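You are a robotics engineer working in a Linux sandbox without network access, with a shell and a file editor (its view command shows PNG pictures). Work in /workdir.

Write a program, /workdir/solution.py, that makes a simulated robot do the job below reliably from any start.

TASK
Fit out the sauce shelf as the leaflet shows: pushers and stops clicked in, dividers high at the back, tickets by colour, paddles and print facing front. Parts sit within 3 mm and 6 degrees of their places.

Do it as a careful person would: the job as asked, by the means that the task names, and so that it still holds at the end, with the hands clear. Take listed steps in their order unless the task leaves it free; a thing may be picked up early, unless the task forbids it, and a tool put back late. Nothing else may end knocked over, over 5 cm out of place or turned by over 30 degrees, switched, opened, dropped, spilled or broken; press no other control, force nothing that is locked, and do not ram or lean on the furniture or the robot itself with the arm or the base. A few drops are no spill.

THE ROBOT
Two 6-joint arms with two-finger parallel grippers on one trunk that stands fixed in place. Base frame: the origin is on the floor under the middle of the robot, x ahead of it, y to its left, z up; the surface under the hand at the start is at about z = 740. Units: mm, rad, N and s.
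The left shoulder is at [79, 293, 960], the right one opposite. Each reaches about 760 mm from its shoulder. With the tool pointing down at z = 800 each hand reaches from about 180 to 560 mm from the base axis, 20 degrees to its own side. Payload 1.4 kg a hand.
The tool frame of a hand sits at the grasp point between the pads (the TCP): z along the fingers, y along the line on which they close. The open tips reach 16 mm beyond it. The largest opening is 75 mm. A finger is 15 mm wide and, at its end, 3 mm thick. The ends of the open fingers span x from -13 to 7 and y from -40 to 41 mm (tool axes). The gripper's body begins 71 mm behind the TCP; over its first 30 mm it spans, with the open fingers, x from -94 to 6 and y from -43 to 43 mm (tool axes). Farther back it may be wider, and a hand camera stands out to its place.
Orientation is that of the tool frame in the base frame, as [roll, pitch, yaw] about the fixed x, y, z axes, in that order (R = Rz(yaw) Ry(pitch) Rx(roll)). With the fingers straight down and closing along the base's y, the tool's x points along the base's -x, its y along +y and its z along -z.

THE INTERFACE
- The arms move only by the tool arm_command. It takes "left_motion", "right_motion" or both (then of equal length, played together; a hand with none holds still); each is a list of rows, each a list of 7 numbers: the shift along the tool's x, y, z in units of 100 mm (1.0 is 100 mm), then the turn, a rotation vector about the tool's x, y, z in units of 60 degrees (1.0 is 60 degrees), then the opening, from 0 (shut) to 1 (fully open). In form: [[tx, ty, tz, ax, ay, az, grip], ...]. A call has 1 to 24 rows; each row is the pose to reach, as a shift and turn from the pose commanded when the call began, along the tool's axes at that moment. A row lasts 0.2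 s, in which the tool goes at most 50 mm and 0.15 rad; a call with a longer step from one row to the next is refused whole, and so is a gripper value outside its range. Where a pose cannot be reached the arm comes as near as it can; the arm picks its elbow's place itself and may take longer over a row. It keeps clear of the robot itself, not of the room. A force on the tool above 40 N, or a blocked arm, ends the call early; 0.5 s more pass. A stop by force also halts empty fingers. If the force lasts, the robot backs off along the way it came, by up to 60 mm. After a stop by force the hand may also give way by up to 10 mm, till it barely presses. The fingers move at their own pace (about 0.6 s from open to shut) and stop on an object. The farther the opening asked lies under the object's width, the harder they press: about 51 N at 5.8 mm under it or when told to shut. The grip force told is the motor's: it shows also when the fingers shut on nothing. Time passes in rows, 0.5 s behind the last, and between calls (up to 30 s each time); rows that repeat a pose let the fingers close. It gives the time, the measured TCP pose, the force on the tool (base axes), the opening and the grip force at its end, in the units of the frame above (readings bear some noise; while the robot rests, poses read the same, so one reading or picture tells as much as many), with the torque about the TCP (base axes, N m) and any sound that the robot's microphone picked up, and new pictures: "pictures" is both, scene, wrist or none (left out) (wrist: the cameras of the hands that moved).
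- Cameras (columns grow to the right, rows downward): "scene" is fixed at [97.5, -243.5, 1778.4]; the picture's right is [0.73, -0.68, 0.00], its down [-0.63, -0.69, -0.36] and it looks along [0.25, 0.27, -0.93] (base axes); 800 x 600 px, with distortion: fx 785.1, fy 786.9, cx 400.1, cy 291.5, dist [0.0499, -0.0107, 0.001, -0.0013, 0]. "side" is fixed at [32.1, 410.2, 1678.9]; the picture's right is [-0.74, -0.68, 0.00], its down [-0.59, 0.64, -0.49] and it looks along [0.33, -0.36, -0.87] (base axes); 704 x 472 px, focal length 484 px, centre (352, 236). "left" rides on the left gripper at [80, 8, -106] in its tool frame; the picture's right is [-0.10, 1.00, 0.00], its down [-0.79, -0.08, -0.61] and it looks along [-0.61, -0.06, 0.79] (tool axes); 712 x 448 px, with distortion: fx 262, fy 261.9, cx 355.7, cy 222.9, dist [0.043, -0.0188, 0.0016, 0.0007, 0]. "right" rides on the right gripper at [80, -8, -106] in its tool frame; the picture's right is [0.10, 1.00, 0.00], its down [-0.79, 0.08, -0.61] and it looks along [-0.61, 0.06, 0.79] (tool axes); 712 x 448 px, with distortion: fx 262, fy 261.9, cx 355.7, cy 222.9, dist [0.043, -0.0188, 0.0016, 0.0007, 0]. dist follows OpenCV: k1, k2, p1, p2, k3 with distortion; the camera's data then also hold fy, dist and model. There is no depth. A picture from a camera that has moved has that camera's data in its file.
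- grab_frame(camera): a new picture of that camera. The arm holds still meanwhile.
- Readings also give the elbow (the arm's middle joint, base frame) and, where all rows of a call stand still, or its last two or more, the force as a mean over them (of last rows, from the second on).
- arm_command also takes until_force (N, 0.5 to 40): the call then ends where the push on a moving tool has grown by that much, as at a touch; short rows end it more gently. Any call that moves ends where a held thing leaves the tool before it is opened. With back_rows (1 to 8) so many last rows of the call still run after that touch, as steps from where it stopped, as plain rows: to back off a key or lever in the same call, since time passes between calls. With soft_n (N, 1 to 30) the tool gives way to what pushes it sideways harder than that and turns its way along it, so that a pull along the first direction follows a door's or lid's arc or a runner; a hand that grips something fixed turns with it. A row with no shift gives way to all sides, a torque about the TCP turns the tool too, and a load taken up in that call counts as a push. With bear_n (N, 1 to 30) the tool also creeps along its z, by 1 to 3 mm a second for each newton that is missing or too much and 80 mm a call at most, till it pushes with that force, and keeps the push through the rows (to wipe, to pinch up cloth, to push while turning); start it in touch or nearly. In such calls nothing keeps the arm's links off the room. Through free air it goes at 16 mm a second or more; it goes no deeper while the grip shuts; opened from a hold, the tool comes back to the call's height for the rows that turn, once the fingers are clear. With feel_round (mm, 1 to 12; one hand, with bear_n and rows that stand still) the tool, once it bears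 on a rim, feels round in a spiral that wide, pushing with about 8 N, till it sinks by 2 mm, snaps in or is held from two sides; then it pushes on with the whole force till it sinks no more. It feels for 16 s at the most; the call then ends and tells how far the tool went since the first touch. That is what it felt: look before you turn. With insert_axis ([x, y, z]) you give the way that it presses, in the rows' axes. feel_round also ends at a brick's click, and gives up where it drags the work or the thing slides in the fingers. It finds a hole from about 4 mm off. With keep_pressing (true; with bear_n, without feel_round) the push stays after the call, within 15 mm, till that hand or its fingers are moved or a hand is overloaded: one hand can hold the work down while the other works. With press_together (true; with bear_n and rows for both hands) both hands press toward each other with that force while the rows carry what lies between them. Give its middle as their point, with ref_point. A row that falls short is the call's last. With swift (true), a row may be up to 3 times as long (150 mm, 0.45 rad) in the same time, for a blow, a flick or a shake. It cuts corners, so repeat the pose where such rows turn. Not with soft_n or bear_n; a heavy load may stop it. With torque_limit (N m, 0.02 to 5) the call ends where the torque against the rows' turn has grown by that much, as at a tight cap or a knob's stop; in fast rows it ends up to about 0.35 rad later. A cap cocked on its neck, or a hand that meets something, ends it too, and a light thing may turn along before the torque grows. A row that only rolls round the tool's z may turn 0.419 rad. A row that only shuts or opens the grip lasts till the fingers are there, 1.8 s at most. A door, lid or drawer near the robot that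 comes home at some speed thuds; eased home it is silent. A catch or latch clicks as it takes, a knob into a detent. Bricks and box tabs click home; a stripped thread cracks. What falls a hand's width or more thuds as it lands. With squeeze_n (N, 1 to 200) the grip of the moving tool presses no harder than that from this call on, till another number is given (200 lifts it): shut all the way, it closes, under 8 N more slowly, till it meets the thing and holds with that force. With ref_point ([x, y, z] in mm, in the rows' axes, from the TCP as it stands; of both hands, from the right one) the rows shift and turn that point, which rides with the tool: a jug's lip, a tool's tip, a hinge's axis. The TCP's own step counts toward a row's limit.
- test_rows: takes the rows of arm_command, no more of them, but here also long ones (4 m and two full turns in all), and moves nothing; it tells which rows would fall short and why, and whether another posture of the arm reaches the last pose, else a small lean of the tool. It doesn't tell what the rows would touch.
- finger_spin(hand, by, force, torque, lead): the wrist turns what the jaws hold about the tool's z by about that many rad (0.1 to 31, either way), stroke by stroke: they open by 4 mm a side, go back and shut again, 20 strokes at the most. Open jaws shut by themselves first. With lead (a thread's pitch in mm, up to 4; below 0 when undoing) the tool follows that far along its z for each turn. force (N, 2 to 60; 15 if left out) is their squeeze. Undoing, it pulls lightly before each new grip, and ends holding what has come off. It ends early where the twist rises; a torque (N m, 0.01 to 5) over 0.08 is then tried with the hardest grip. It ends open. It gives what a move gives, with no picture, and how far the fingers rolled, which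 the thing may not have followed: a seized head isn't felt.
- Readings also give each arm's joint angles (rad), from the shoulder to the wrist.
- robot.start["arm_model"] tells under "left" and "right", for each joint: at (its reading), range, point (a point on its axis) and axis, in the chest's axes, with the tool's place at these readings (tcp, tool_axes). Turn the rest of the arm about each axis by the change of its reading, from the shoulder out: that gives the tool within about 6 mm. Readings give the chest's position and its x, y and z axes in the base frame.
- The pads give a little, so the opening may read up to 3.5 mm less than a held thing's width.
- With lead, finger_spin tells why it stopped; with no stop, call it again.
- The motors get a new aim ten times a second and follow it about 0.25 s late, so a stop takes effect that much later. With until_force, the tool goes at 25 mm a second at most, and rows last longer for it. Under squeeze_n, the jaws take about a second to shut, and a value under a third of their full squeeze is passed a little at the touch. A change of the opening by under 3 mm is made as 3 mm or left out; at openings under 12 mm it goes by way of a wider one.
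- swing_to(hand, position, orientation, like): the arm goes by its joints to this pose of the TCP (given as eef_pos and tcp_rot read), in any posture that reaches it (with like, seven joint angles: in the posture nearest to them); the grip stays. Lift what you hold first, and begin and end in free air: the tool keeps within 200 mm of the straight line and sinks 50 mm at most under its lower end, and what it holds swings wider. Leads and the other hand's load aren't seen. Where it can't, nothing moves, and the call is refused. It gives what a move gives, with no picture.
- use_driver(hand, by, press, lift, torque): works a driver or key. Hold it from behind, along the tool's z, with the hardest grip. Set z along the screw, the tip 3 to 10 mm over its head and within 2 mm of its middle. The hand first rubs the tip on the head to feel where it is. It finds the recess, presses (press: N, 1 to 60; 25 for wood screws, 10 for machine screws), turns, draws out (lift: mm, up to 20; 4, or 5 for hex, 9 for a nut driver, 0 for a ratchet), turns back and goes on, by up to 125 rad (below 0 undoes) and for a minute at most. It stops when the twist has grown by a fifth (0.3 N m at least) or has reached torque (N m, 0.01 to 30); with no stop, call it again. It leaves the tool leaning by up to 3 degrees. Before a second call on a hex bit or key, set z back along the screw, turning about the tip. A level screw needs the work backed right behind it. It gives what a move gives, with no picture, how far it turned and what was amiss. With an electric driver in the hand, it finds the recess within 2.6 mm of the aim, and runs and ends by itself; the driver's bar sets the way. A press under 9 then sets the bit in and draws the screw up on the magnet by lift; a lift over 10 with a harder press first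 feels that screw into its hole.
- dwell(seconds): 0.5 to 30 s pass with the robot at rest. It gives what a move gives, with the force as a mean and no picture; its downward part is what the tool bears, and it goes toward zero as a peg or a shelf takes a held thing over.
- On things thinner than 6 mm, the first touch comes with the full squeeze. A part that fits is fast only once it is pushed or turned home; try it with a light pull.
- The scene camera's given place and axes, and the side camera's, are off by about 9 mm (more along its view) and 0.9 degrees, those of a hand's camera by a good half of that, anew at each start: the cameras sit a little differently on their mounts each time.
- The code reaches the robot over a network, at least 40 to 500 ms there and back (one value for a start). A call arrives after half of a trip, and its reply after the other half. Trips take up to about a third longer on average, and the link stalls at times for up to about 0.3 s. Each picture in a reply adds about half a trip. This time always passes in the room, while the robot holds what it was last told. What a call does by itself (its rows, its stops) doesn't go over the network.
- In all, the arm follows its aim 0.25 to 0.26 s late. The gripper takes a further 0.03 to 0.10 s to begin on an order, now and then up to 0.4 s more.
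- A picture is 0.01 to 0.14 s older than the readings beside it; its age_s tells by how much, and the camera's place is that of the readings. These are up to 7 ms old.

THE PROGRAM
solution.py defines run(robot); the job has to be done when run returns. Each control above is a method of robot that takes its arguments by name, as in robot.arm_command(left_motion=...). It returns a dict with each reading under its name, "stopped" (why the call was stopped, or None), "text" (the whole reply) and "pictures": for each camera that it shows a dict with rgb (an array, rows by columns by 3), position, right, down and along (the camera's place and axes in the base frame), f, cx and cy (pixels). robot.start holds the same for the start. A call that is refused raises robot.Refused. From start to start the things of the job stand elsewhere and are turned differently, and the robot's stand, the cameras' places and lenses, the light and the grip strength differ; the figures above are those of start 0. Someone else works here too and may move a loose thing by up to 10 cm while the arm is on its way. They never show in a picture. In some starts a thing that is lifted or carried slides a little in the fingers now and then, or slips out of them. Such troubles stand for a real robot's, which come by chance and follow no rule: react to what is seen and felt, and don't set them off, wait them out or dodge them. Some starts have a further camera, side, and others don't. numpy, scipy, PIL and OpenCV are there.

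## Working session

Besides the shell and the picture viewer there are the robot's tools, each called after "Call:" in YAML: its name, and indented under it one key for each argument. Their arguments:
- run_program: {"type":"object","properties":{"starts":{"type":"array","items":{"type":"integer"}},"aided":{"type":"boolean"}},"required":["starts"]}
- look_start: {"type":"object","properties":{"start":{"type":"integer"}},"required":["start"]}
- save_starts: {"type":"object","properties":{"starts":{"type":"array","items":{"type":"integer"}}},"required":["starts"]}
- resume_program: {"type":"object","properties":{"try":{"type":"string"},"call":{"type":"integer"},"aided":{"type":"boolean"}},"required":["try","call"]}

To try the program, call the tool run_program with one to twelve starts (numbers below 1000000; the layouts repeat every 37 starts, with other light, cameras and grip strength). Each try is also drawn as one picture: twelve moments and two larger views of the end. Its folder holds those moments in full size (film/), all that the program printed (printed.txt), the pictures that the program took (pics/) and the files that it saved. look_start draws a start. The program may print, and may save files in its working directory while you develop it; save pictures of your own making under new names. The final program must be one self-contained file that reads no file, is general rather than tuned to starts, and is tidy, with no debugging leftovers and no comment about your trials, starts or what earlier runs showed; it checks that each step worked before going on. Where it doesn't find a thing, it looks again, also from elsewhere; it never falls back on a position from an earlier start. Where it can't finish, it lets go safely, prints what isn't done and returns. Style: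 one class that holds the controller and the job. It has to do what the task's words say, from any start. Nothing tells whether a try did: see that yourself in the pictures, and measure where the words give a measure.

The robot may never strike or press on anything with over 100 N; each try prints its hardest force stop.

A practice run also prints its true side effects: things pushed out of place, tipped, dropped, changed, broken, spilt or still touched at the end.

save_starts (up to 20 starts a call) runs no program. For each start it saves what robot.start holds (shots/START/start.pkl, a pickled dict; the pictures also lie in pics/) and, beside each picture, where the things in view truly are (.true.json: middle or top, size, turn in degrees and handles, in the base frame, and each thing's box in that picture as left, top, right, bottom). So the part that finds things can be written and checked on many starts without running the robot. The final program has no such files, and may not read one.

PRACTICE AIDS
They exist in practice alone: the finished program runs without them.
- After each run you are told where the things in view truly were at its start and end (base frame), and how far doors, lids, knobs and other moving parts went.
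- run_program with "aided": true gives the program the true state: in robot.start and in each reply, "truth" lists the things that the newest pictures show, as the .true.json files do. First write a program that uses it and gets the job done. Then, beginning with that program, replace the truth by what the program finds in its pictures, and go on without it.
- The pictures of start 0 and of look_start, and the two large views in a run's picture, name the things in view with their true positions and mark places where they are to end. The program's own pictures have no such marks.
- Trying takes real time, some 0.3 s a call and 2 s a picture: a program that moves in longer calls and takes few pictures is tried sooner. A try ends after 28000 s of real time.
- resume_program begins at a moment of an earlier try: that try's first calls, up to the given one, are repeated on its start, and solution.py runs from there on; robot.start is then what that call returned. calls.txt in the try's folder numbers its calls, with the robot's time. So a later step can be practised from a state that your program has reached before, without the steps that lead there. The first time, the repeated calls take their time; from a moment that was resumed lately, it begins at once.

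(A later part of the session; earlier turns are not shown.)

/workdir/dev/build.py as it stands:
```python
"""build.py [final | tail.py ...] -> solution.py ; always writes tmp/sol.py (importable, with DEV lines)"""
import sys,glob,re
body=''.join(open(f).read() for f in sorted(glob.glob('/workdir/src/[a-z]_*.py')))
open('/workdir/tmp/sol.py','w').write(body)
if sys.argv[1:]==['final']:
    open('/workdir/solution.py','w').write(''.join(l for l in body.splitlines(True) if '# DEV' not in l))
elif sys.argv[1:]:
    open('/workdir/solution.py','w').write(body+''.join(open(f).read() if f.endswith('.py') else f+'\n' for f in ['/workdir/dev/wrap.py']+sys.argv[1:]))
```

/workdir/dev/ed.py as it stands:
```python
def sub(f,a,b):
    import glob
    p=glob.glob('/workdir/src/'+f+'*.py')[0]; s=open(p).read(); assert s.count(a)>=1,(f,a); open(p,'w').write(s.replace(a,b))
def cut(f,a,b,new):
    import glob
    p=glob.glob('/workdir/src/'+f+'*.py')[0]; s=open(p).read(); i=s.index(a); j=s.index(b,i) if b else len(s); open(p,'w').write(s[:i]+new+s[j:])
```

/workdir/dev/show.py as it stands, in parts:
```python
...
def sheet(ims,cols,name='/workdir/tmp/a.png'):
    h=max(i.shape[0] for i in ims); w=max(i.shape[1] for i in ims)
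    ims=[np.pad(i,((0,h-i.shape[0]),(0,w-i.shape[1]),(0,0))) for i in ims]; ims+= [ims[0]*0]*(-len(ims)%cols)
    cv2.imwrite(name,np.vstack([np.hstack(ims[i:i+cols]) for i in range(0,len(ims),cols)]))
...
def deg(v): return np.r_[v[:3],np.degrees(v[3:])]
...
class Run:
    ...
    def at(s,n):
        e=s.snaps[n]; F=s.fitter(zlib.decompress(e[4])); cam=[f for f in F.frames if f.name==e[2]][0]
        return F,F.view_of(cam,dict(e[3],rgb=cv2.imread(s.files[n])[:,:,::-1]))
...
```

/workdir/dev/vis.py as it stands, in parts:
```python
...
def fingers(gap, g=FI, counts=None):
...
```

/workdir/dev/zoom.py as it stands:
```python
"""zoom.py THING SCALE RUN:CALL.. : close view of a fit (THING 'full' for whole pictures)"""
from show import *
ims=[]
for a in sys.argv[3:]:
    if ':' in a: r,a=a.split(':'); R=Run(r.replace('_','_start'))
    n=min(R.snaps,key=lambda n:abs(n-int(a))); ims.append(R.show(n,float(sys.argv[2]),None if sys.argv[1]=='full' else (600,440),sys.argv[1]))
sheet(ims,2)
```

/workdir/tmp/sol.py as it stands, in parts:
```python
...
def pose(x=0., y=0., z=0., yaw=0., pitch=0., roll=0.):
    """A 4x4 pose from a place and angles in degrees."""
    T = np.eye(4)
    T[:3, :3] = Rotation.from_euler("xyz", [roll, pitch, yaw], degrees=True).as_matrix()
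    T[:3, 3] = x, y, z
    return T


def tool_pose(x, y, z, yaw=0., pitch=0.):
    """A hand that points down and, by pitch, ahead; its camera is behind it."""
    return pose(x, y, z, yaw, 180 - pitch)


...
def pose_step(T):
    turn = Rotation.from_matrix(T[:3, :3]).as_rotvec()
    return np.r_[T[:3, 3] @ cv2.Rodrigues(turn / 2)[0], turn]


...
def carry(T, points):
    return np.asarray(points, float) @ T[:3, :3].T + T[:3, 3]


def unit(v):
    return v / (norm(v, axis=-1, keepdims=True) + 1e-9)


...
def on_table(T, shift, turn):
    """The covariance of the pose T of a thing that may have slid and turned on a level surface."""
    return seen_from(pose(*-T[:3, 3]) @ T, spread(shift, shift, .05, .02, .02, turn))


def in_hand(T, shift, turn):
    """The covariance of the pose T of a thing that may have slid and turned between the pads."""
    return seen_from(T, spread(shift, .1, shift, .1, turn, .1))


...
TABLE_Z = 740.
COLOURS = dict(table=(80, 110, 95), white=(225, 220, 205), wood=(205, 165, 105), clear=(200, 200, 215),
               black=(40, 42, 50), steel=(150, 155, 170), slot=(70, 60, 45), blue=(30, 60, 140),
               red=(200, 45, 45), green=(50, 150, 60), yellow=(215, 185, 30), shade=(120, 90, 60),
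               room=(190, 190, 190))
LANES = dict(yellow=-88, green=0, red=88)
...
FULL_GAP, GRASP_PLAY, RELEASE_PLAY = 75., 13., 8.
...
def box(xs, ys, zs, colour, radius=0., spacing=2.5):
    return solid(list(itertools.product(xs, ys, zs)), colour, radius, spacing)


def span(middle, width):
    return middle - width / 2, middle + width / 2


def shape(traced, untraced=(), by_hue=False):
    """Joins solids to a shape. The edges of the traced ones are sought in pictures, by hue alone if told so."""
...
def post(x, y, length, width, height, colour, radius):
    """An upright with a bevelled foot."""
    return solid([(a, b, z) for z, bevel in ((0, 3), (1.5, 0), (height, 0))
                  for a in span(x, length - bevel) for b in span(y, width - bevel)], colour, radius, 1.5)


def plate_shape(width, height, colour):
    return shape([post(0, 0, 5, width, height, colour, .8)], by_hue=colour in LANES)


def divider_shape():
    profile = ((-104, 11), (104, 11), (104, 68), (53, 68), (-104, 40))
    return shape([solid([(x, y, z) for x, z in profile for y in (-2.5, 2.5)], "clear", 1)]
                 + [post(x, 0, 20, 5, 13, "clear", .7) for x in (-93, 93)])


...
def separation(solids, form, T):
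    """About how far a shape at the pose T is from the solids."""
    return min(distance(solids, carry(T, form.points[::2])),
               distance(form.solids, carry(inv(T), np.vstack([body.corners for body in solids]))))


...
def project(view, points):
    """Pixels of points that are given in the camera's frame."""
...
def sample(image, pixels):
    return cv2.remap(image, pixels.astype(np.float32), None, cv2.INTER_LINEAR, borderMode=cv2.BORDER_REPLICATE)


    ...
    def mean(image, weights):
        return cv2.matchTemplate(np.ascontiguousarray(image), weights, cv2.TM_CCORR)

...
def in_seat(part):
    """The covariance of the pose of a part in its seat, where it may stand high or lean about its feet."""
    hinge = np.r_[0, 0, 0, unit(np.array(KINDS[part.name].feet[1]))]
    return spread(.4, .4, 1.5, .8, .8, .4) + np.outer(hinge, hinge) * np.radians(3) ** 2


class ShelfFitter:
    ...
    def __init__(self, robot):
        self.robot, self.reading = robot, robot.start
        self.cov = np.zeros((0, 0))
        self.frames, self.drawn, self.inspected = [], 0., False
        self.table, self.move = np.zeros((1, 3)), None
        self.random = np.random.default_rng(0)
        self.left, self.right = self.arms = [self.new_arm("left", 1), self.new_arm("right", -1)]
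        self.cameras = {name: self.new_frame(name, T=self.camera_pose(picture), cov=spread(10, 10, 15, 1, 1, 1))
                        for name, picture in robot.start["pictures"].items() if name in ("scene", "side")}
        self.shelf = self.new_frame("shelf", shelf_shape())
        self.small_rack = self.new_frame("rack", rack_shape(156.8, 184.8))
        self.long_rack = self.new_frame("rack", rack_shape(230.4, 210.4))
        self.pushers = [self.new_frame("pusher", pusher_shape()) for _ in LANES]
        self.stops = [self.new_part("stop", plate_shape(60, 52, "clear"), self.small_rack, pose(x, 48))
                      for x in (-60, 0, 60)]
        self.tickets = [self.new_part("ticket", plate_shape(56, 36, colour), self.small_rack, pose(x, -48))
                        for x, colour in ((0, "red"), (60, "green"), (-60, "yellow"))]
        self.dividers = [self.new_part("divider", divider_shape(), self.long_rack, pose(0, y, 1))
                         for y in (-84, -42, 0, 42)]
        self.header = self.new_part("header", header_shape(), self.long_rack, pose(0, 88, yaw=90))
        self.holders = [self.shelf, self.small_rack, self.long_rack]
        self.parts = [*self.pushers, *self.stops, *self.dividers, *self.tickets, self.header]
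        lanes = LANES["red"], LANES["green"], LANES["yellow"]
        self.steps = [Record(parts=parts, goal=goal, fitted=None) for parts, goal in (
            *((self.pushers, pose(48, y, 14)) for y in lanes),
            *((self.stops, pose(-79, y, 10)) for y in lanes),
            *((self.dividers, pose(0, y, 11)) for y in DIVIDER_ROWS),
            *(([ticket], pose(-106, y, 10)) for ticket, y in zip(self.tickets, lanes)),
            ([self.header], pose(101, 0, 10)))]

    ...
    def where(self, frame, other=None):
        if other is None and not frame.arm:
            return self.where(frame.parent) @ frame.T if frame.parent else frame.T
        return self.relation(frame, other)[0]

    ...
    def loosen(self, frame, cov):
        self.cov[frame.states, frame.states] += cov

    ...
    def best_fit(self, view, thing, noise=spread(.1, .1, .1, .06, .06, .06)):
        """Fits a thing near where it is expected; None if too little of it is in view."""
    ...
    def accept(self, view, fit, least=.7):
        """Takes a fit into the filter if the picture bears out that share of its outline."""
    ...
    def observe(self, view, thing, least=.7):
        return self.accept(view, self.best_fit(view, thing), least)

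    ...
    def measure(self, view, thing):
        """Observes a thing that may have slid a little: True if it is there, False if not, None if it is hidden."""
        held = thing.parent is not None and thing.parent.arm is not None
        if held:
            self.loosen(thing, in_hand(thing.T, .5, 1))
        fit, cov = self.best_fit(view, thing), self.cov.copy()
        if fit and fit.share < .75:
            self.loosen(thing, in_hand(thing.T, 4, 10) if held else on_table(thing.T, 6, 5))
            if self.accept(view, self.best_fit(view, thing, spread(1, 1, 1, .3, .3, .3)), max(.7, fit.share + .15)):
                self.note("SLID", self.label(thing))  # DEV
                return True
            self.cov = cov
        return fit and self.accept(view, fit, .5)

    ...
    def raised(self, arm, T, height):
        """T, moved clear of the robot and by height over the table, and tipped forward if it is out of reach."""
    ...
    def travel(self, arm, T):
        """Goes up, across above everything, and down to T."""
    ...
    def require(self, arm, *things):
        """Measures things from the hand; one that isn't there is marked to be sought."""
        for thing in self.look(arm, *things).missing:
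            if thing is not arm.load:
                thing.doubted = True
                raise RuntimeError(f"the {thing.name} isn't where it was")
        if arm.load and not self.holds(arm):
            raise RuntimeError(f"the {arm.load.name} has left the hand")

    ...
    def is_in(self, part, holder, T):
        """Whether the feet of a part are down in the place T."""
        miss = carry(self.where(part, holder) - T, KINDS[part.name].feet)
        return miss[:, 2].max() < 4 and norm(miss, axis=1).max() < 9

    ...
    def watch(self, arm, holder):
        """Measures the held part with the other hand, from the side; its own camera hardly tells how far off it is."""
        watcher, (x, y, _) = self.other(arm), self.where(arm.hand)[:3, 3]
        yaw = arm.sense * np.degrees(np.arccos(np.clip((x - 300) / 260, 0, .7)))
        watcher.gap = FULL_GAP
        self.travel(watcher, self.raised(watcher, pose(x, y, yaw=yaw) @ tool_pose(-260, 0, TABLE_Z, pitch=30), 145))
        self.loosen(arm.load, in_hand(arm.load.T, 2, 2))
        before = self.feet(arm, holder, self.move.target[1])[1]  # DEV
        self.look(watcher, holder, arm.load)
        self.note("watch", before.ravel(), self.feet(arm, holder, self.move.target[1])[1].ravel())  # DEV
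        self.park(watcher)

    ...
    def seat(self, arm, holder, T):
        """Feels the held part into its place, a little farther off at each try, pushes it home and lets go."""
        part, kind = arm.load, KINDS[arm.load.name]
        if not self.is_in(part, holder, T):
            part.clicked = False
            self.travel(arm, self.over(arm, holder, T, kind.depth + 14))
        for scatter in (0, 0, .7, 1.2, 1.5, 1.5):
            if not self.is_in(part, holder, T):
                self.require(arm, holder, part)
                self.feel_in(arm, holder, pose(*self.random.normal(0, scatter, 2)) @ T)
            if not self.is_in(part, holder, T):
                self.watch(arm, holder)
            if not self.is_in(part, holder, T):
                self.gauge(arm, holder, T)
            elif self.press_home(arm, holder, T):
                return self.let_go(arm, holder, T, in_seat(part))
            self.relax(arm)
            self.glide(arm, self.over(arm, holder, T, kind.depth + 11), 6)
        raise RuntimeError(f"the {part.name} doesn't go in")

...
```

```bash
cd /workdir && W=150 X="try \|settle\|OK  sh\|grasp\|MARK\|sits" dev/lg 033_start107 | head -120
```

```text
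[388] move divider1 left cost 5.75 [ 5.9 0. 51.1] [ 0.5 0. -0.87] to [ 0. -44. 11.] [1. 0. 0.] True
[403] held divider [-0.36 0.03 0. 0.12 0.31 0.14] 4.20
[412] above [ 0.6 0.44 11.29 0.59 0.84 11.15]
[413] wiggle 4 [0.48 1.95 3.95 0.47 2.39 2.95] [0. 0. 0. 0.] [1.1, -0.6, 0.8] None
[414] wiggle 8 [-0.21 -0.69 0.94 -0.22 0.06 0.64] [0. 0. 0. 0.] [-4.9, 3.2, 5.4] None
[419] move divider2 left cost 5.13 [ 6.08 0. 51.62] [ 0.38 0. -0.92] to [ 0. 44. 11.] [1. 0. 0.] True
[436] held divider [ 0.13 -0.01 0.39 0.09 0.72 0.09] 4.20
[443] above [-0.36 -0.3 9.6 -0.36 -0.85 8.46]
[444] wiggle 4 [0.15 0.73 3.96 0.15 0.88 4.1 ] [0. 0. 0. 0.] [-2.1, 2.6, -0.3] None
[445] wiggle 7 [ 0.47 -0.16 2.32 0.47 -0.06 2.02] [-0.02 -0.07 -0.02 -0.09] [1.3, 0.3, 3.9] None
[446] wiggle 8 [ 0.13 -0.84 0.87 0.13 -1.05 0.47] [0. 0. 0. 0.] [-0.1, 0.2, 4.0] None
[451] move divider3 left cost 7.91 [34.33 0. 59.12] [ 0.26 0. -0.97] to [ 0. 132. 11.] [1. 0. 0.] True
[465] held divider [ 0.78 -0.12 1.81 0.06 -0.37 0.11] 4.20
[472] above [-1.01 0.98 6.89 -1.01 0.81 6.51]
[473] wiggle 7 [-1.78 -0.96 3.62 -1.77 -1.89 2.81] [0. 0. 0. 0.] [-1.4, 0.8, 0.6] None
[474] wiggle 8 [1.11 0.6 0.21 1.11 0.6 0.27] [0. 0. 0. 0.] [2.3, -2.1, 4.9] None
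[479] move ticket0 right cost 6.84 [-5.92 0. 34.62] [ 0.38 0. -0.92] to [-106. 88. 10.] [1. 0. 0.] True
[494] held ticket [ 0.89 -0.05 0.32 -0.05 0.66 0. ] 55.20
[501] above [-0.97 1.13 11.21 -0.95 1.13 11.29]
[502] wiggle 4 [ 0.78 0.2 11.6 0.91 0.21 11.64] [0. 0. 0. 0.] [1.6, 2.7, 3.8] None
[503] wiggle 4 [-0.14 0.88 11.17 -0.05 0.88 11.35] [-0.08 -0.02 -0.09 -0.02] [0.6, 1.6, 3.3] None
[504] wiggle 4 [ 1.95 -1.65 8.45 2.19 -1.65 8.54] [-0.06 -0.11 -0.09 -0.11] [-0.5, -0.5, 0.8] None
[505] wiggle 7 [ 1.33 -0.81 -0.67 1.38 -0.81 -0.67] [-0.26 0.06 -0.29 0.06] [1.5, 0.0, 1.2] None
[506] wiggle 8 [ 1.25 -0.71 -0.66 1.4 -0.71 -0.61] [0. 0. 0. 0.] [1.9, 2.7, 8.0] None
[511] fit rack0 BAD sh 0.53 n 28 blur 0.7 chi 0 [-0.34 -0.01 -0.39 0.03 0.01 -0.03]
[511] move ticket1 right cost 6.90 [-6.1 0. 34.1] [ 0.5 0. -0.87] to [-106. 0. 10.] [1. 0. 0.] True
[520] SLID ticket1
[529] fit ticket1 BAD sh 0.33 n 87 blur 2.1 chi 7 [ 2.99 0.11 -1.25 -0.07 -2.8 0.13]
[529] fit ticket1 BAD sh 0.44 n 86 blur 8.2 chi 2 [ 3.94 0.12 -0.73 -0.31 -7.63 0.31]
[529] held ticket [ 0.38 0. 1.24 -0. -0.25 -0. ] 54.90
[534] fit ticket1 BAD sh 0.47 n 87 blur 2.3 chi 7 [ 3.37 0.22 -1.39 0.04 -2.95 0.1 ]
[534] fit ticket1 BAD sh 0.48 n 86 blur 8.3 chi 1 [ 4.36 0.27 -0.78 -0.13 -7.34 0.2 ]
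[537] above [ 0.67 -0.11 11.69 0.81 -0.11 11.77]
[538] wiggle 4 [ 0.92 -0.17 11.54 1.06 -0.17 11.84] [0. 0. 0. 0.] [-0.2, 1.0, 3.6] None
[539] wiggle 4 [ 1.11 -0.84 11.62 1.3 -0.84 11.83] [-0.09 0.02 -0.11 0.02] [-1.9, -1.6, 2.1] None
[540] wiggle 4 [ 0.61 0.12 11.39 0.59 0.12 11.81] [-0.2 0.1 -0.24 0.1 ] [-1.2, 0.0, 4.1] None
[541] wiggle 4 [ 0.61 -0.22 11.47 0.48 -0.22 11.8 ] [-0.26 0.09 -0.3 0.09] [3.0, 3.6, 3.9] None
[542] wiggle 4 [ 2.03 4.06 11.37 1.68 4.04 12.61] [-0.33 0.11 -0.34 0.11] [-2.3, -0.5, 3.8] None
[546] watch [ 1.91 3.64 11.53 1.62 3.63 12.67] [ 2.35 2.44 11.53 2. 2.42 12.66]
[548] gauge [11.36 12.44] [ 0.16 0.02 -0.96 -0.01 0.13 0. ]
[552] fit rack0 BAD sh 0.64 n 84 blur 0.7 chi 9 [-0.1 0.32 -1.21 0.14 0.26 0.03]
[552] fit ticket1 BAD sh 0.42 n 86 blur 2.8 chi 3 [ 3.04 0.13 0.84 -0.29 -0.54 0.28]
[552] fit ticket1 BAD sh 0.52 n 85 blur 8.4 chi 9 [ 3.23 0.02 1.01 -1.13 -1.5 0.71]
[556] above [ 1.05 0.77 10.49 1.13 0.77 10.69]
[557] wiggle 4 [ 1.17 1.67 10.38 1.07 1.67 10.67] [0. 0. 0. 0.] [0.0, 1.0, 3.4] None
[558] wiggle 4 [ 0.5 1.75 10.74 0.32 1.75 10.88] [-0.12 -0.17 -0.11 -0.17] [-1.2, -0.7, 3.3] None
[559] wiggle 4 [ 0.6 -3.45 11.46 0.96 -3.46 10.53] [-0.17 -0.34 -0.14 -0.34] [1.8, 2.6, 3.6] None
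[560] wiggle 4 [-0.12 2.25 10.61 -0.27 2.25 10.97] [-0.23 -0.14 -0.23 -0.14] [0.4, 1.1, 2.6] None
[561] wiggle 4 [ 2.03 -3.1 11.19 2.36 -3.1 10.58] [-0.22 -0.34 -0.21 -0.34] [0.0, 0.6, 3.7] None
[565] watch [ 2.06 -3.19 11.31 2.39 -3.19 10.7 ] [ 2.2 -4.01 11.32 2.48 -4.01 10.69]
[567] gauge [11.3 10.68] [ 0. 0. -0. 0. 0. 0.]
[571] fit ticket1 BAD sh 0.44 n 85 blur 3.2 chi 4 [ 2.85 0.16 0.93 -0.31 1.39 0.29]
[571] fit ticket1 BAD sh 0.54 n 84 blur 8.6 chi 9 [ 2.99 0.02 1.12 -1.21 0.79 0.73]
[575] above [ 0.5 1.75 10.33 0.39 1.75 10.52]
[576] wiggle 4 [ 1.61 0.28 10.76 1.79 0.28 10.93] [0. 0. 0. 0.] [-0.2, -0.3, 1.8] None
[577] wiggle 4 [ 0.9 1.33 10.81 0.95 1.33 10.99] [-0.16 -0.03 -0.18 -0.03] [0.9, 0.8, 3.9] None
[578] wiggle 4 [ 0.64 0.94 10.99 0.7 0.94 11.13] [-0.25 -0.16 -0.27 -0.16] [2.5, 2.4, 3.2] None
[579] wiggle 4 [ 0.46 -3.8 11.1 0.85 -3.8 10.3 ] [-0.32 -0.25 -0.34 -0.26] [-2.4, -3.2, 2.8] None
[580] wiggle 4 [ 0.74 1.33 10.52 0.63 1.33 10.87] [-0.36 -0.05 -0.43 -0.06] [1.4, 1.4, 3.0] None
[584] watch [ 1.78 0.99 10.69 1.76 0.99 10.93] [ 2.03 0.38 10.69 1.94 0.38 10.92]
[586] gauge [10.69 10.93] [-0.08 -0.01 0.31 0.01 -0.04 -0. ]
[590] fit ticket1 BAD sh 0.47 n 86 blur 3.7 chi 4 [ 4.11 0.24 -0.33 -0.23 -6.52 0.38]
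[590] fit ticket1 BAD sh 0.53 n 85 blur 8.8 chi 10 [ 4.14 0.05 -0.01 -1.21 -5.97 1.02]
[593] above [ 1.65 0.37 10.98 1.75 0.37 11.09]
[594] wiggle 4 [ 1.47 1.26 11.23 1.48 1.26 11.39] [0. 0. 0. 0.] [0.2, 0.8, 3.3] None
[595] wiggle 4 [ 1.84 1.08 11.3 1.87 1.08 11.5 ] [-0.15 -0.13 -0.15 -0.13] [0.8, 0.8, 2.9] None
[596] wiggle 4 [ 1.36 1.74 11.2 1.26 1.73 11.34] [-0.33 -0.23 -0.33 -0.23] [1.0, 1.3, 4.1] None
[597] wiggle 4 [ 2.11 0.02 11.3 2.26 0.02 11.52] [-0.47 -0.41 -0.46 -0.41] [-0.8, -1.4, 4.2] None
[598] wiggle 4 [-1.02 -2.71 11.47 -0.73 -2.71 10.92] [-0.67 -0.41 -0.66 -0.41] [-1.4, -2.1, 2.3] None
[602] watch [-0.06 -1.89 11.39 0.25 -1.89 10.79] [ 0.03 -2.4 11.41 0.27 -2.4 10.79]
[604] gauge [11.45 10.72] [ 0.03 0.01 -0.12 0. 0.01 0. ]
[608] fit ticket1 BAD sh 0.48 n 85 blur 4.1 chi 3 [ 2.76 0.17 0.56 -0.38 2.58 0.37]
[608] fit ticket1 BAD sh 0.60 n 85 blur 8.9 chi 18 [ 3.41 -0.09 0.47 -1.84 -1.15 1.36]
[610] above [ 0.7 -0.05 10.72 0.93 -0.04 10.8 ]
[611] wiggle 4 [-0.25 0.14 10.88 -0.05 0.14 10.79] [0. 0. 0. 0.] [-2.9, -3.9, 2.8] None
[612] wiggle 4 [ 0.54 -0.59 10.72 0.83 -0.59 10.76] [ 0.03 -0.01 0.01 -0.01] [1.0, 0.1, 3.9] None
[613] wiggle 4 [-0.02 2.52 10.82 -0.1 2.52 11.21] [-0.03 0.04 -0.08 0.04] [0.5, -0.3, 2.9] None
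[614] wiggle 4 [ 1.08 0.04 10.84 1.02 0.04 10.81] [-0.03 -0.16 -0.07 -0.16] [-0.5, -1.6, 3.3] None
[615] wiggle 4 [ 0.1 -0.11 10.74 0.02 -0.11 10.87] [-0.13 -0.16 -0.17 -0.16] [-1.5, -1.0, 2.8] None
[619] watch [-1.77 2.99 10.88 -1.78 2.99 10.91] [-1.9 2.71 10.89 -1.87 2.71 10.89]
[621] gauge [10.89 10.9 ] [-0.08 -0.01 0.34 0.01 -0.04 -0. ]
[625] fit rack0 BAD sh 0.68 n 82 blur 0.7 chi 12 [ 0.01 0.43 -1.21 0.15 0.28 0.04]
[625] fit ticket1 BAD sh 0.55 n 86 blur 4.5 chi 5 [ 4.05 0.16 -0.52 -0.42 -7.21 0.58]
[625] fit ticket1 BAD sh 0.66 n 87 blur 9.1 chi 21 [ 4.03 -0.1 -0.23 -2.05 -5.01 1.62]
[627] above [ 0.41 1.04 11.53 0.16 1.04 11.76]
[628] wiggle 4 [ 0.77 -2.32 11.39 0.84 -2.32 11.1 ] [0. 0. 0. 0.] [-0.8, -0.1, 3.5] None
[629] wiggle 4 [ 0.74 -2.44 11.15 0.86 -2.44 10.81] [-0.08 0.2 -0.08 0.2 ] [-1.7, -2.0, 5.5] None
[630] wiggle 4 [ 0.4 -1.11 11.42 0.33 -1.11 11.26] [-0.15 0.4 -0.17 0.4 ] [0.7, 0.5, 4.0] None
[631] wiggle 4 [-0.19 0.98 11.27 -0.36 0.98 11.24] [-0.19 0.51 -0.2 0.51] [-2.7, -3.9, 1.8] None
[632] wiggle 4 [ 0.38 4.47 11.21 0.25 4.46 12.11] [-0.17 0.41 -0.17 0.41] [-0.1, -0.8, 4.3] None
[636] watch [ 2.11 6.22 11.15 2.03 6.21 11.93] [ 2.52 5.65 11.15 2.4 5.65 11.92]
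[638] gauge [11.17 11.94] [ 0.15 0.02 -0.53 -0.01 0.06 0. ]
[640] MISHAP the ticket doesn't go in
[650] fit ticket1 BAD sh 0.51 n 87 blur 2.8 chi 4 [-0.92 0.03 0.59 -0.46 1.33 0.62]
[650] fit ticket1 BAD sh 0.64 n 86 blur 8.4 chi 8 [-1.02 -0.04 0.6 -1.07 2.33 1.12]
[653] above [-0.37 -0.89 11.22 -0.42 -0.9 11.15]
[654] wiggle 4 [-0.53 -0.84 10.98 -0.58 -0.84 10.87] [0. 0. 0. 0.] [2.4, 1.8, 3.4] None
[655] wiggle 4 [-0.9 2.76 10.63 -1.07 2.76 11.14] [0.05 0.08 0.06 0.08] [0.6, 1.5, 3.4] None
[656] wiggle 4 [-0.83 2.04 10.34 -0.9 2.04 10.63] [ 0.14 -0.12 0.16 -0.12] [-1.3, -0.3, 6.7] None
[657] wiggle 4 [-0.06 0.25 10.77 -0.02 0.25 10.81] [ 0.23 -0.32 0.26 -0.32] [0.5, 2.1, 4.7] None
[658] wiggle 4 [-0.43 0.46 10.5 -0.5 0.46 10.42] [ 0.23 -0.34 0.26 -0.34] [-2.0, -0.7, 4.5] None
[662] watch [-0.38 0.11 10.62 -0.44 0.11 10.55] [-0.12 -0.16 10.63 -0.26 -0.16 10.54]
[664] gauge [10.85 10.53] [-0.11 -0.02 0.38 -0.01 -0.04 -0. ]
[670] above [ 2.72 3.07 12.52 2.8 3.07 13.08]
[671] wiggle 4 [ 2.32 1.33 12.84 2.24 1.33 12.84] [0. 0. 0. 0.] [-0.8, -1.5, 2.7] None
[672] wiggle 4 [ 3.3 -0.33 13.17 3.43 -0.33 12.95] [-0.2 -0.13 -0.2 -0.13] [0.5, 1.4, 3.1] None
[673] wiggle 4 [ 3. -1.06 13.23 3. -1.06 12.81] [-0.4 -0.1 -0.4 -0.1] [3.1, 2.9, 1.9] None
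[674] wiggle 4 [ 1.79 -0.36 12.87 1.77 -0.37 12.43] [-0.6 0.01 -0.6 0.01] [1.7, 1.8, 2.5] None
[675] wiggle 4 [ 2.83 -1.19 13.03 2.65 -1.19 12.8 ] [-0.78 0.04 -0.78 0.04] [3.2, 4.2, 4.1] None
[679] watch [ 2.9 -1.73 12.9 2.72 -1.73 12.7 ] [ 3.2 -1.86 12.91 3. -1.86 12.69]
[681] gauge [13.06 12.74] [ 0.37 0.08 -1.44 0.02 0.26 0.02]
[685] fit rack0 BAD sh 0.62 n 91 blur 0.8 chi 7 [-0.61 0.08 -1.48 0.14 0.27 -0.03]
[688] above [-0.66 0.47 11.58 -0.73 0.47 11.59]
[689] wiggle 4 [-0.16 0.37 11.7 -0.18 0.37 11.7 ] [0. 0. 0. 0.] [-1.9, -1.8, 4.4] None
[690] wiggle 4 [-0.43 0.79 11.57 -0.6 0.79 11.59] [ 0.02 -0.04 0.02 -0.04] [-2.7, -3.1, 5.7] None
[691] wiggle 4 [-1.38 2.22 11.74 -1.61 2.22 11.77] [ 0.06 -0.12 0.08 -0.12] [0.2, 0.5, 3.2] None
[692] wiggle 4 [-0.59 0.46 11.54 -0.68 0.46 11.38] [ 0.2 -0.32 0.24 -0.32] [-2.4, 0.0, 5.3] None
[693] wiggle 4 [-0.31 -0.65 11.61 -0.35 -0.65 11.35] [ 0.26 -0.36 0.31 -0.36] [-1.2, 0.5, 7.0] None
[697] watch [-0.1 -0.85 11.63 -0.09 -0.85 11.33] [-0.1 -1.22 11.65 -0.06 -1.22 11.33]
[699] gauge [11.65 11.34] [ 0.07 0.02 -0.29 0. 0.06 0. ]
```

```bash
cd /workdir && export OMP_NUM_THREADS=1; python dev/zoom.py full 1 033_107:520 529 534 546; W=150 X="try \|settle\|wiggle" dev/lg 033_start107 515 524; grep "move \|stopped \[" runs/033_start107/log.txt | sed 's/  */ /g' | cut -c1-230 | tail -7
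```

```text
[516] fit rack0 OK sh 1.00 n 69 blur 1.8 chi 0 [-0.02 0.02 0.09 -0.01 0. -0. ]
[516] fit ticket1 OK sh 1.00 n 72 blur 1.0 chi 1 [ 0.04 -0.17 0.23 0.13 0.14 0.12]
[520] fit rack0 OK sh 1.00 n 64 blur 1.3 chi 1 [-0.09 -0.03 0.32 0.02 0. 0.01]
[520] fit ticket1 OK sh 0.70 n 70 blur 0.5 chi 0 [-0.11 -0.09 0.02 0.01 0.02 -0.03]
[520] fit ticket1 OK sh 0.86 n 69 blur 5.0 chi 2 [-2.84 0.03 -0.09 0.12 0.01 -7.41]
[520] SLID ticket1
[520] grasp ticket [-3.44 -0.47 -2.24 0.1 0.07 -7.36]
[451] move divider3 left cost 7.91 [34.33 0. 59.12] [ 0.26 0. -0.97] to [ 0. 132. 11.] [1. 0. 0.] True
[479] move ticket0 right cost 6.84 [-5.92 0. 34.62] [ 0.38 0. -0.92] to [-106. 88. 10.] [1. 0. 0.] True
[511] move ticket1 right cost 6.90 [-6.1 0. 34.1] [ 0.5 0. -0.87] to [-106. 0. 10.] [1. 0. 0.] True
[711] stopped ['t: 1012.8', "right hand out of reach, approached as far as the arm can: row 4 (row 4: the arm would meet the robot's body; short by 10.0 mm and 0.035 rad)", "right joints allow a turn about the tool's z of: [1.047,
[1080] stopped ['t: 1651.4', "right hand out of reach, approached as far as the arm can: row 4 (row 4: the arm would meet the robot's body; short by 13.0 mm and 0.052 rad)", "right joints allow a turn about the tool's z of: [1.047
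[1097] stopped ['t: 1670.2', "right hand out of reach, approached as far as the arm can: row 3 (row 3: the arm would meet the robot's body; short by 4.0 mm and 0.017 rad)", "right joints allow a turn about the tool's z of: [1.047,
[1115] stopped ['t: 1690.5', "right hand out of reach, approached as far as the arm can: row 2 (row 2: the arm would meet the robot's body; short by 5.0 mm and 0.017 rad)", "right joints allow a turn about the tool's z of: [1.047,
```

View /workdir/tmp/a.png

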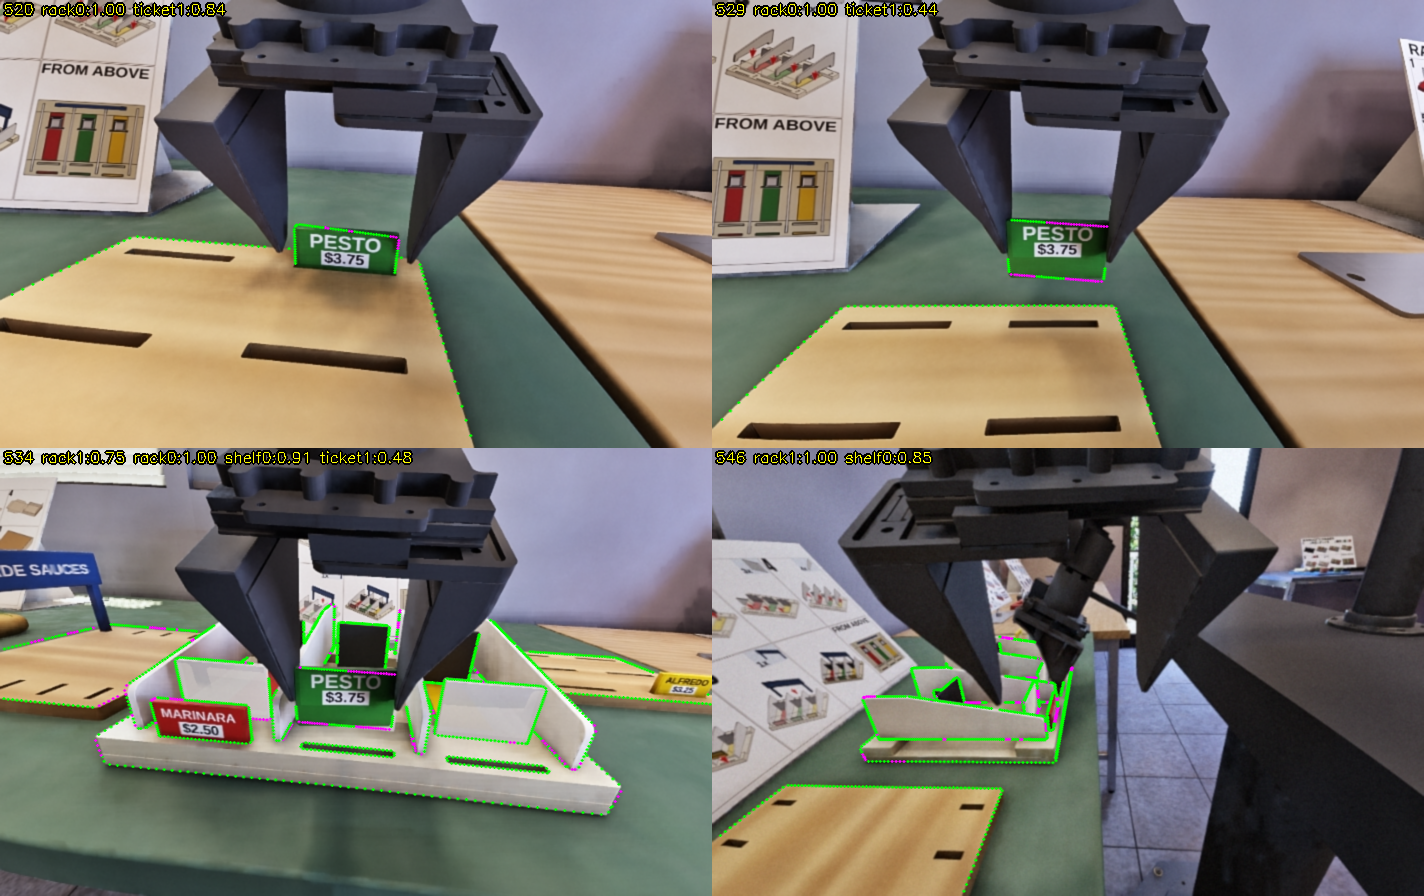

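```bash
cd /workdir && export OMP_NUM_THREADS=1; cat dev/show.py; for s in 4 112 118; do grep "held ticket" runs/030_start$s/log.txt | sed 's/  */ /g'; done
```

```text
import sys; sys.path[:0]=['/workdir/tmp','/workdir/dev']
from sol import *
np.set_printoptions(precision=2,suppress=True,linewidth=200)
def overlay(view,items,s=2,crop=None,label=''):
    """items: (T camera-frame, rim, good)"""
    im=cv2.resize(view.image[:,:,::-1],None,fx=s,fy=s,interpolation=cv2.INTER_CUBIC).clip(0,255).astype(np.uint8); U=[]
    for T,rim,good in items:
        uv=project(view,carry(T,rim.points)); U.append(uv)
        for k,u in enumerate((uv+.5)*s-.5): cv2.circle(im,(int(u[0]*8),int(u[1]*8)),7,(255,255,0) if good is None else (0,255,0) if good[k] else (255,0,255),-1,cv2.LINE_AA,3)
    if crop:
        c=(U[0].min(0)+U[0].max(0))/2*s; im=cv2.getRectSubPix(im,crop,(int(c[0])+.5,int(c[1])+.5))
    if view.camera.name in('left','right'): im=im[::-1,::-1].copy()
    cv2.putText(im,label,(3,14),0,.5,(0,0,0),3); cv2.putText(im,label,(3,14),0,.5,(0,255,255),1)
    return im
def sheet(ims,cols,name='/workdir/tmp/a.png'):
    h=max(i.shape[0] for i in ims); w=max(i.shape[1] for i in ims)
    ims=[np.pad(i,((0,h-i.shape[0]),(0,w-i.shape[1]),(0,0))) for i in ims]; ims+= [ims[0]*0]*(-len(ims)%cols)
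    cv2.imwrite(name,np.vstack([np.hstack(ims[i:i+cols]) for i in range(0,len(ims),cols)]))
def pusher_T(t):
    T=pose(yaw=t['yaw']+90,pitch=-90 if t['tilt'] else 0); return pose(*t['centre'])@T@pose(2.5,0,-29)
def deg(v): return np.r_[v[:3],np.degrees(v[3:])]
import pickle,glob,zlib,os
class Run:
    def __init__(s,name):
        s.dir=sorted(glob.glob(f'/workdir/runs/{name}*'))[0]; d=pickle.load(open(s.dir+'/log.pkl','rb')); s.start=d['start']; s.log=d['log']; s.marks=d['marks']
        s.snaps={e[1]:e for e in s.log if e[0]=='snap'}
        files=[f for f in sorted(glob.glob(s.dir+'/pics/*.png'),key=lambda f:int(os.path.basename(f).split('_')[0])) if not os.path.basename(f).startswith('000')]
        s.files=dict(zip(s.snaps,files[-len(s.snaps):]))
    def fitter(s,b):
        F=ShelfFitter(Record(start=s.start)); forms=[f.shape for f in F.frames]; F.__dict__.update(pickle.loads(b))
        for f,x in zip(F.frames,forms): f.shape=x; f.whole=None
        F.record(F.steps[0], F.steps[0].fitted)
        for a in F.arms: a.hand.shape=hand_shape(F.reading[a.side+'_finger_gap'],a.sense)
        F.label=lambda t:t.name; F.notes=[]; F.note=lambda *a:F.notes.append(a); return F
    def at(s,n):
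        e=s.snaps[n]; F=s.fitter(zlib.decompress(e[4])); cam=[f for f in F.frames if f.name==e[2]][0]
        return F,F.view_of(cam,dict(e[3],rgb=cv2.imread(s.files[n])[:,:,::-1]))
    def show(s,n,scale=1,crop=None,first=None):
        F,v=s.at(n); fits=[e for e in s.log if e[0]=='fit' and e[1]==n]; fits=list({e[2]:e for e in fits}.values())
        if first: fits.sort(key=lambda e:not e[2].startswith(first))
        return overlay(v,[(e[3],Record(points=e[4]),e[5]) for e in fits],scale,crop if fits else None,'%d '%n+' '.join('%s:%.2f'%(e[2],e[5].mean()) for e in fits))
if __name__=='__main__':
    R=Run(sys.argv[1]); mode=sys.argv[2]; ns=[min(R.snaps,key=lambda n:abs(n-int(a))) for a in sys.argv[3:]]
    if mode=='full': sheet([R.show(n) for n in ns],2)
    elif mode=='big': sheet([R.show(n,2) for n in ns],1)
    else: sheet([R.show(n,2.5,(470,400),mode) for n in ns],3)
[528] held ticket [ 0.54 0.01 0.7 -0.07 0.02 0.08] 55.00
[561] held ticket [-0.5 0.01 0. 0.02 -2.56 0.02] 55.00
[618] held ticket [ 2.09 -0.17 0.86 -0.13 -0.21 -0.02] 55.00
[501] held ticket [ 0.47 0.13 -0.21 0.07 -2.01 0.06] 54.90
[547] held ticket [ 1.66 0.01 -0.24 -0. -3.52 0.04] 54.90
[605] held ticket [ 1.61 -0.11 -0.01 -0.16 0.09 0.05] 54.90
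[458] held ticket [ 2.04 0.04 1.72 -0.03 0.04 0.03] 55.20
[491] held ticket [ 1.34 0. -2.15 0.04 -2.89 -0.02] 55.00
[521] held ticket [ 0.29 0.04 0.46 0.06 0.51 -0.03] 55.00
```

```bash
cd /workdir && export OMP_NUM_THREADS=1; cat > tmp/u5.py <<'E'
import sys; sys.path.insert(0,'dev')
from show import *
ims=[]
for run,ns in (('030_start118',(458,491,521)),('030_start4',(528,561,618))):
    R=Run(run); S=sorted(R.snaps)
    for k,n in enumerate(ns):
        i=S.index(n)
        for m in (S[i-1],S[i],S[i+1])[(run=='030_start4'):]:
            F,v=R.at(m); t=F.tickets[k]; c=project(v,carry(F.where(t,v.camera),[0,0,20]))
            im=cv2.getRectSubPix(cv2.imread(R.files[m]),(124,84),(int(c[0])+.5,int(c[1])+.5))[::-1,::-1]
            ims.append((k,cv2.resize(im,None,fx=2.3,fy=2.3,interpolation=cv2.INTER_CUBIC)))
sheet([i for k,i in sorted(ims,key=lambda x:x[0])],5)
E
python tmp/u5.py
```

```text
(no output)
```

View /workdir/tmp/a.png

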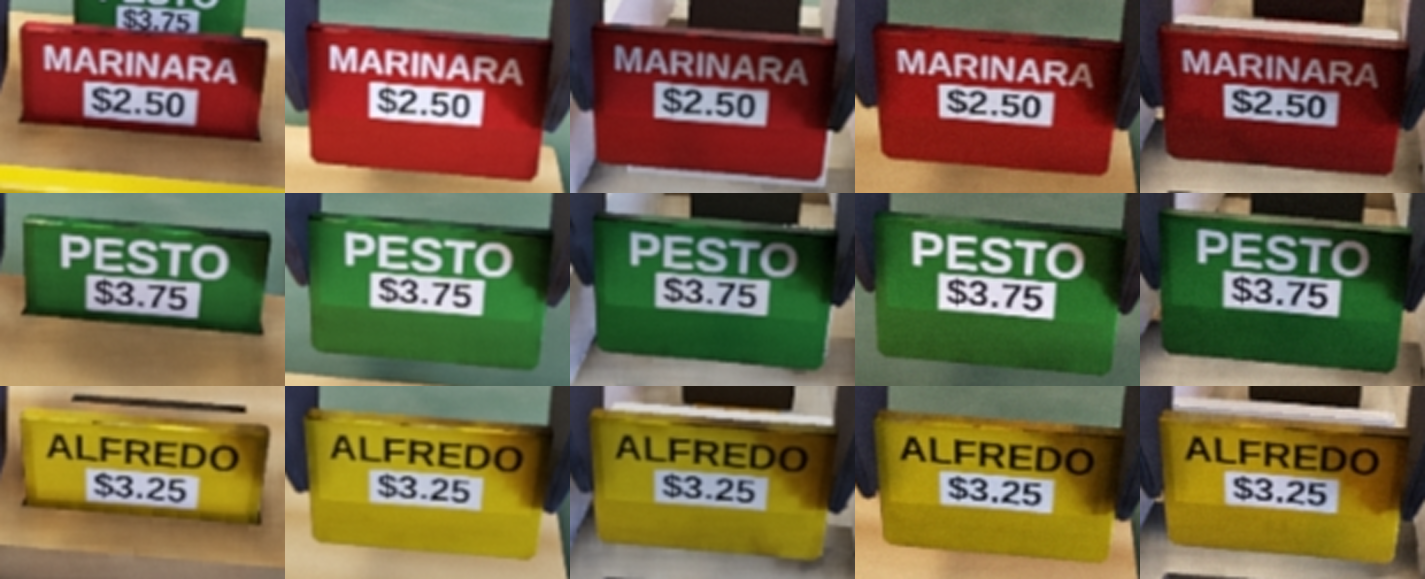

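```bash
cd /workdir && export OMP_NUM_THREADS=1; cat dev/dims.py; cat > tmp/u5.py <<'E'
import sys; sys.path.insert(0,'dev')
from show import *
# rectified fronts of held tickets, mean hue profile
acc=[]
for run,ns in (('030_start118',(458,491,521)),('030_start4',(528,561,618)),('030_start112',(501,547,605))):
    R=Run(run); S=sorted(R.snaps)
    for k,n in enumerate(ns):
        if k==1: continue
        i=S.index(n)
        for m in (S[i-2],S[i-1],S[i]):
            F,v=R.at(m); e=[e for e in R.log if e[0]=='fit' and e[1]==m and e[2]=='ticket%d'%k][-1]
            z,y=np.mgrid[40:-4:-.1,-32:32:.1]; im=sample(v.image,project(v,carry(e[3],np.dstack([0*y-2.5,y,z]))))
            c=np.array(COLOURS[('red','green','yellow')[k]],float); h=im@unit(c-c.mean())
            pz=np.gradient(h[:,220:420].mean(1)); py=np.gradient(h[190:240].mean(0))
            def pk(p,a,b,s):
                w=(s*p[a:b]-.5*(s*p[a:b]).max()).clip(0); return a+(w*np.arange(b-a)).sum()/w.sum()
            acc.append([40-pk(pz,155,200,-1)/10,40-pk(pz,235,285,1)/10,pk(py,160,230,-1)/10-32,pk(py,410,480,1)/10-32])
a=np.array(acc).reshape(-1,3,4); print(a.mean(0),a.std(0))
E
python tmp/u5.py
```

```text
"""dims.py THING RUNGLOB : mean offset (mm, outward) of each edge at the nominal pose"""
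from show import *
import collections
D=collections.defaultdict(list); name=sys.argv[1]
for f in glob.glob(f'/workdir/runs/{sys.argv[2]}*/log.txt'):
    R=Run(f.split('/')[3]); N=ShelfFitter(Record(start=R.start))
    for n in list(R.snaps)[12::int(sys.argv[3])]:
        F,v=R.at(n)
        if v.camera.name not in('left','right'): continue
        for t,t0 in zip(F.frames,N.frames):
            if t.name!=name or not F.known(t): continue
            if name=='shelf': h=t; T=np.eye(4)
            elif t in F.fitted(): h=F.shelf; T=[s.goal for s in F.steps if s.fitted is t][0]
            elif t.parent and t.parent.name=='rack': h=t.parent; T=t0.T
            else: continue
            e=[e for e in R.log if e[0]=='fit' and e[1]==n and e[2]==h.name+('1' if h is F.long_rack else '0') and e[5].mean()>.8 and len(e[5])>80]
            if not e: continue
            T=e[-1][3]@T; rim=F.outline(v,t.shape,T,F.scenery(v,Record(arm=None,whole=None)) [:2]+[(o.shape,inv(v.T)@F.where(o)) for o in F.things() if o is not t])
            if len(rim.points)<10: continue
            px,nm,rate=trace(v,rim,T); off,st=seek_edges(v,rim,px,nm,5); mm=off/norm(rate[:,:3],axis=1)
            for l in set(rim.line):
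                k=(rim.line==l)&(st>6)&(norm(rate[:,:3],axis=1)>.9)
                if k.sum()>3: D[l].append(np.median(mm[k]))
            form=t.shape
for l,x in sorted(D.items()):
    if len(x)>3: print(form.points[form.line==l].mean(0).round(0),len(x),'%.2f +-%.2f'%(np.median(x),np.median(np.abs(x-np.median(x)))*1.5))
[[ 23.57  14.41 -13.44  13.47]
 [ 23.73  14.36 -13.87  13.27]
 [ 23.88  14.51 -13.44  13.56]] [[0.05 0.12 0.07 0.11]
 [0.39 0.55 0.68 0.29]
 [0.14 0.18 0.11 0.12]]
```

```bash
cd /workdir && export OMP_NUM_THREADS=1; cat > tmp/e.py <<'E'
import sys; sys.path.insert(0,'dev')
from ed import *
cut('b','def plate_shape','def divider_shape','''def stop_shape():
    return shape([post(0, 0, 5, 60, 52, "clear", .8)])


def ticket_shape(colour):
    """The price box is traced, but not the top, which lies in the shade of the fingers."""
    return shape([post(0, 0, 5, 56, 28, colour, .8), box((-2.55, -2.5), span(0, 26.9), (14.4, 23.6), "label", 0, 1.2)],
                 [box(span(0, 5), span(0, 56), (26, 36), colour)], by_hue=True)


''')
sub('b','room=(190, 190, 190))','label=(215, 215, 230), room=(190, 190, 190))')
sub('b','carry(T, form.points[::2])','carry(T, [*form.points[::2], *form.corners])')
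sub('b','carry(T, [*form.points[::2], *form.corners])','carry(T, np.vstack([form.points[::2], form.corners]))')
sub('c','plate_shape(60, 52, "clear"), self.small_rack, pose(x, 48))\n                      for','stop_shape(), self.small_rack, pose(x, 48)) for')
sub('c','plate_shape(56, 36, colour)','ticket_shape(colour)')
sub('d','''            self.loosen(thing, in_hand(thing.T, 4, 10) if held else on_table(thing.T, 6, 5))
''','''            if held:
                self.loosen(thing, in_hand(thing.T, 4, 10))
            elif thing.parent and thing.name != "pusher":
                self.loosen(thing, 4 * in_seat(thing))
            else:
                self.loosen(thing, on_table(thing.T, 6, 5))
''')
sub('g','''        yaw = arm.sense * np.degrees(np.arccos(np.clip((x - 300) / 260, 0, .7)))
        watcher.gap = FULL_GAP
        self.travel(watcher, self.raised(watcher, pose(x, y, yaw=yaw) @ tool_pose(-260, 0, TABLE_Z, pitch=30), 145))
''','''        watcher.gap, spot = FULL_GAP, pose(x, y, yaw=50 * arm.sense) @ tool_pose(-260, 0, TABLE_Z, pitch=35)
        self.travel(watcher, self.raised(watcher, spot, 145))
''')
sub('g','''            if not self.is_in(part, holder, T):
                self.watch(arm, holder)''','''            if not self.is_in(part, holder, T) and part.name in ("divider", "header"):
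                self.watch(arm, holder)''')
sub('g','''its own camera hardly tells how far off it is."""''','''its own hand sees it edge-on."""''')
sub('g','''                thing.doubted = True
''','''                thing.doubted = (thing.parent or thing).doubted = True
''')
E
python tmp/e.py; python dev/build.py; cat > tmp/u5.py <<'E'
import sys; sys.path.insert(0,'dev')
from show import *
for run,ns in (('030_start118',(458,491,521)),('030_start112',(501,547,605)),('033_start107',(494,529))):
    R=Run(run); S=sorted(R.snaps)
    for k,n in enumerate(ns):
        i=S.index(n); out=[]
        for m in S[i-2:i+2]:
            F,v=R.at(m); t=F.tickets[k]
            for h in F.holders: F.observe(v,h)
            if m>=n: F.loosen(t,in_hand(t.T,2,4))
            f=F.best_fit(v,t); out.append('%.2f/%d'%(f.share,f.count)); F.accept(v,f,.3)
            if m>=n: a=t.parent.arm; out.append(str(deg(pose_step(a.grasp.T@t.T))[[0,2,4]].round(1)))
        print(k,*out)
E
python tmp/u5.py
```

```text
0 1.00/75 0.97/76 1.00/109 [2.  1.7 1.1] 1.00/109 [2.4 1.6 0.8]
1 1.00/75 0.99/76 1.00/113 [ 0.4 -1.4  0.3] 1.00/113 [ 0.8 -1.5 -0.2]
2 1.00/73 0.97/76 1.00/109 [0.2 0.4 1.5] 1.00/109 [-0.3  0.8  1.4]
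0 1.00/77 0.96/77 1.00/111 [-0.6  0.5  0.4] 1.00/111 [-0.1  0.4 -0.1]
1 0.99/76 0.95/76 1.00/111 [ 0.3  0.8 -0.1] 1.00/111 [ 0.8  0.8 -1. ]
2 0.97/74 0.96/76 1.00/109 [1.2 0.2 1.1] 1.00/109 [0.4 0.9 0.8]
0 1.00/75 0.99/77 1.00/109 [1.1 0.2 1.4] 1.00/109 [ 1.3 -0.   1.5]
1 1.00/76 1.00/77 0.68/107 [3.1 1.6 1.8] 0.64/107 [3.6 1.3 1.3]
```

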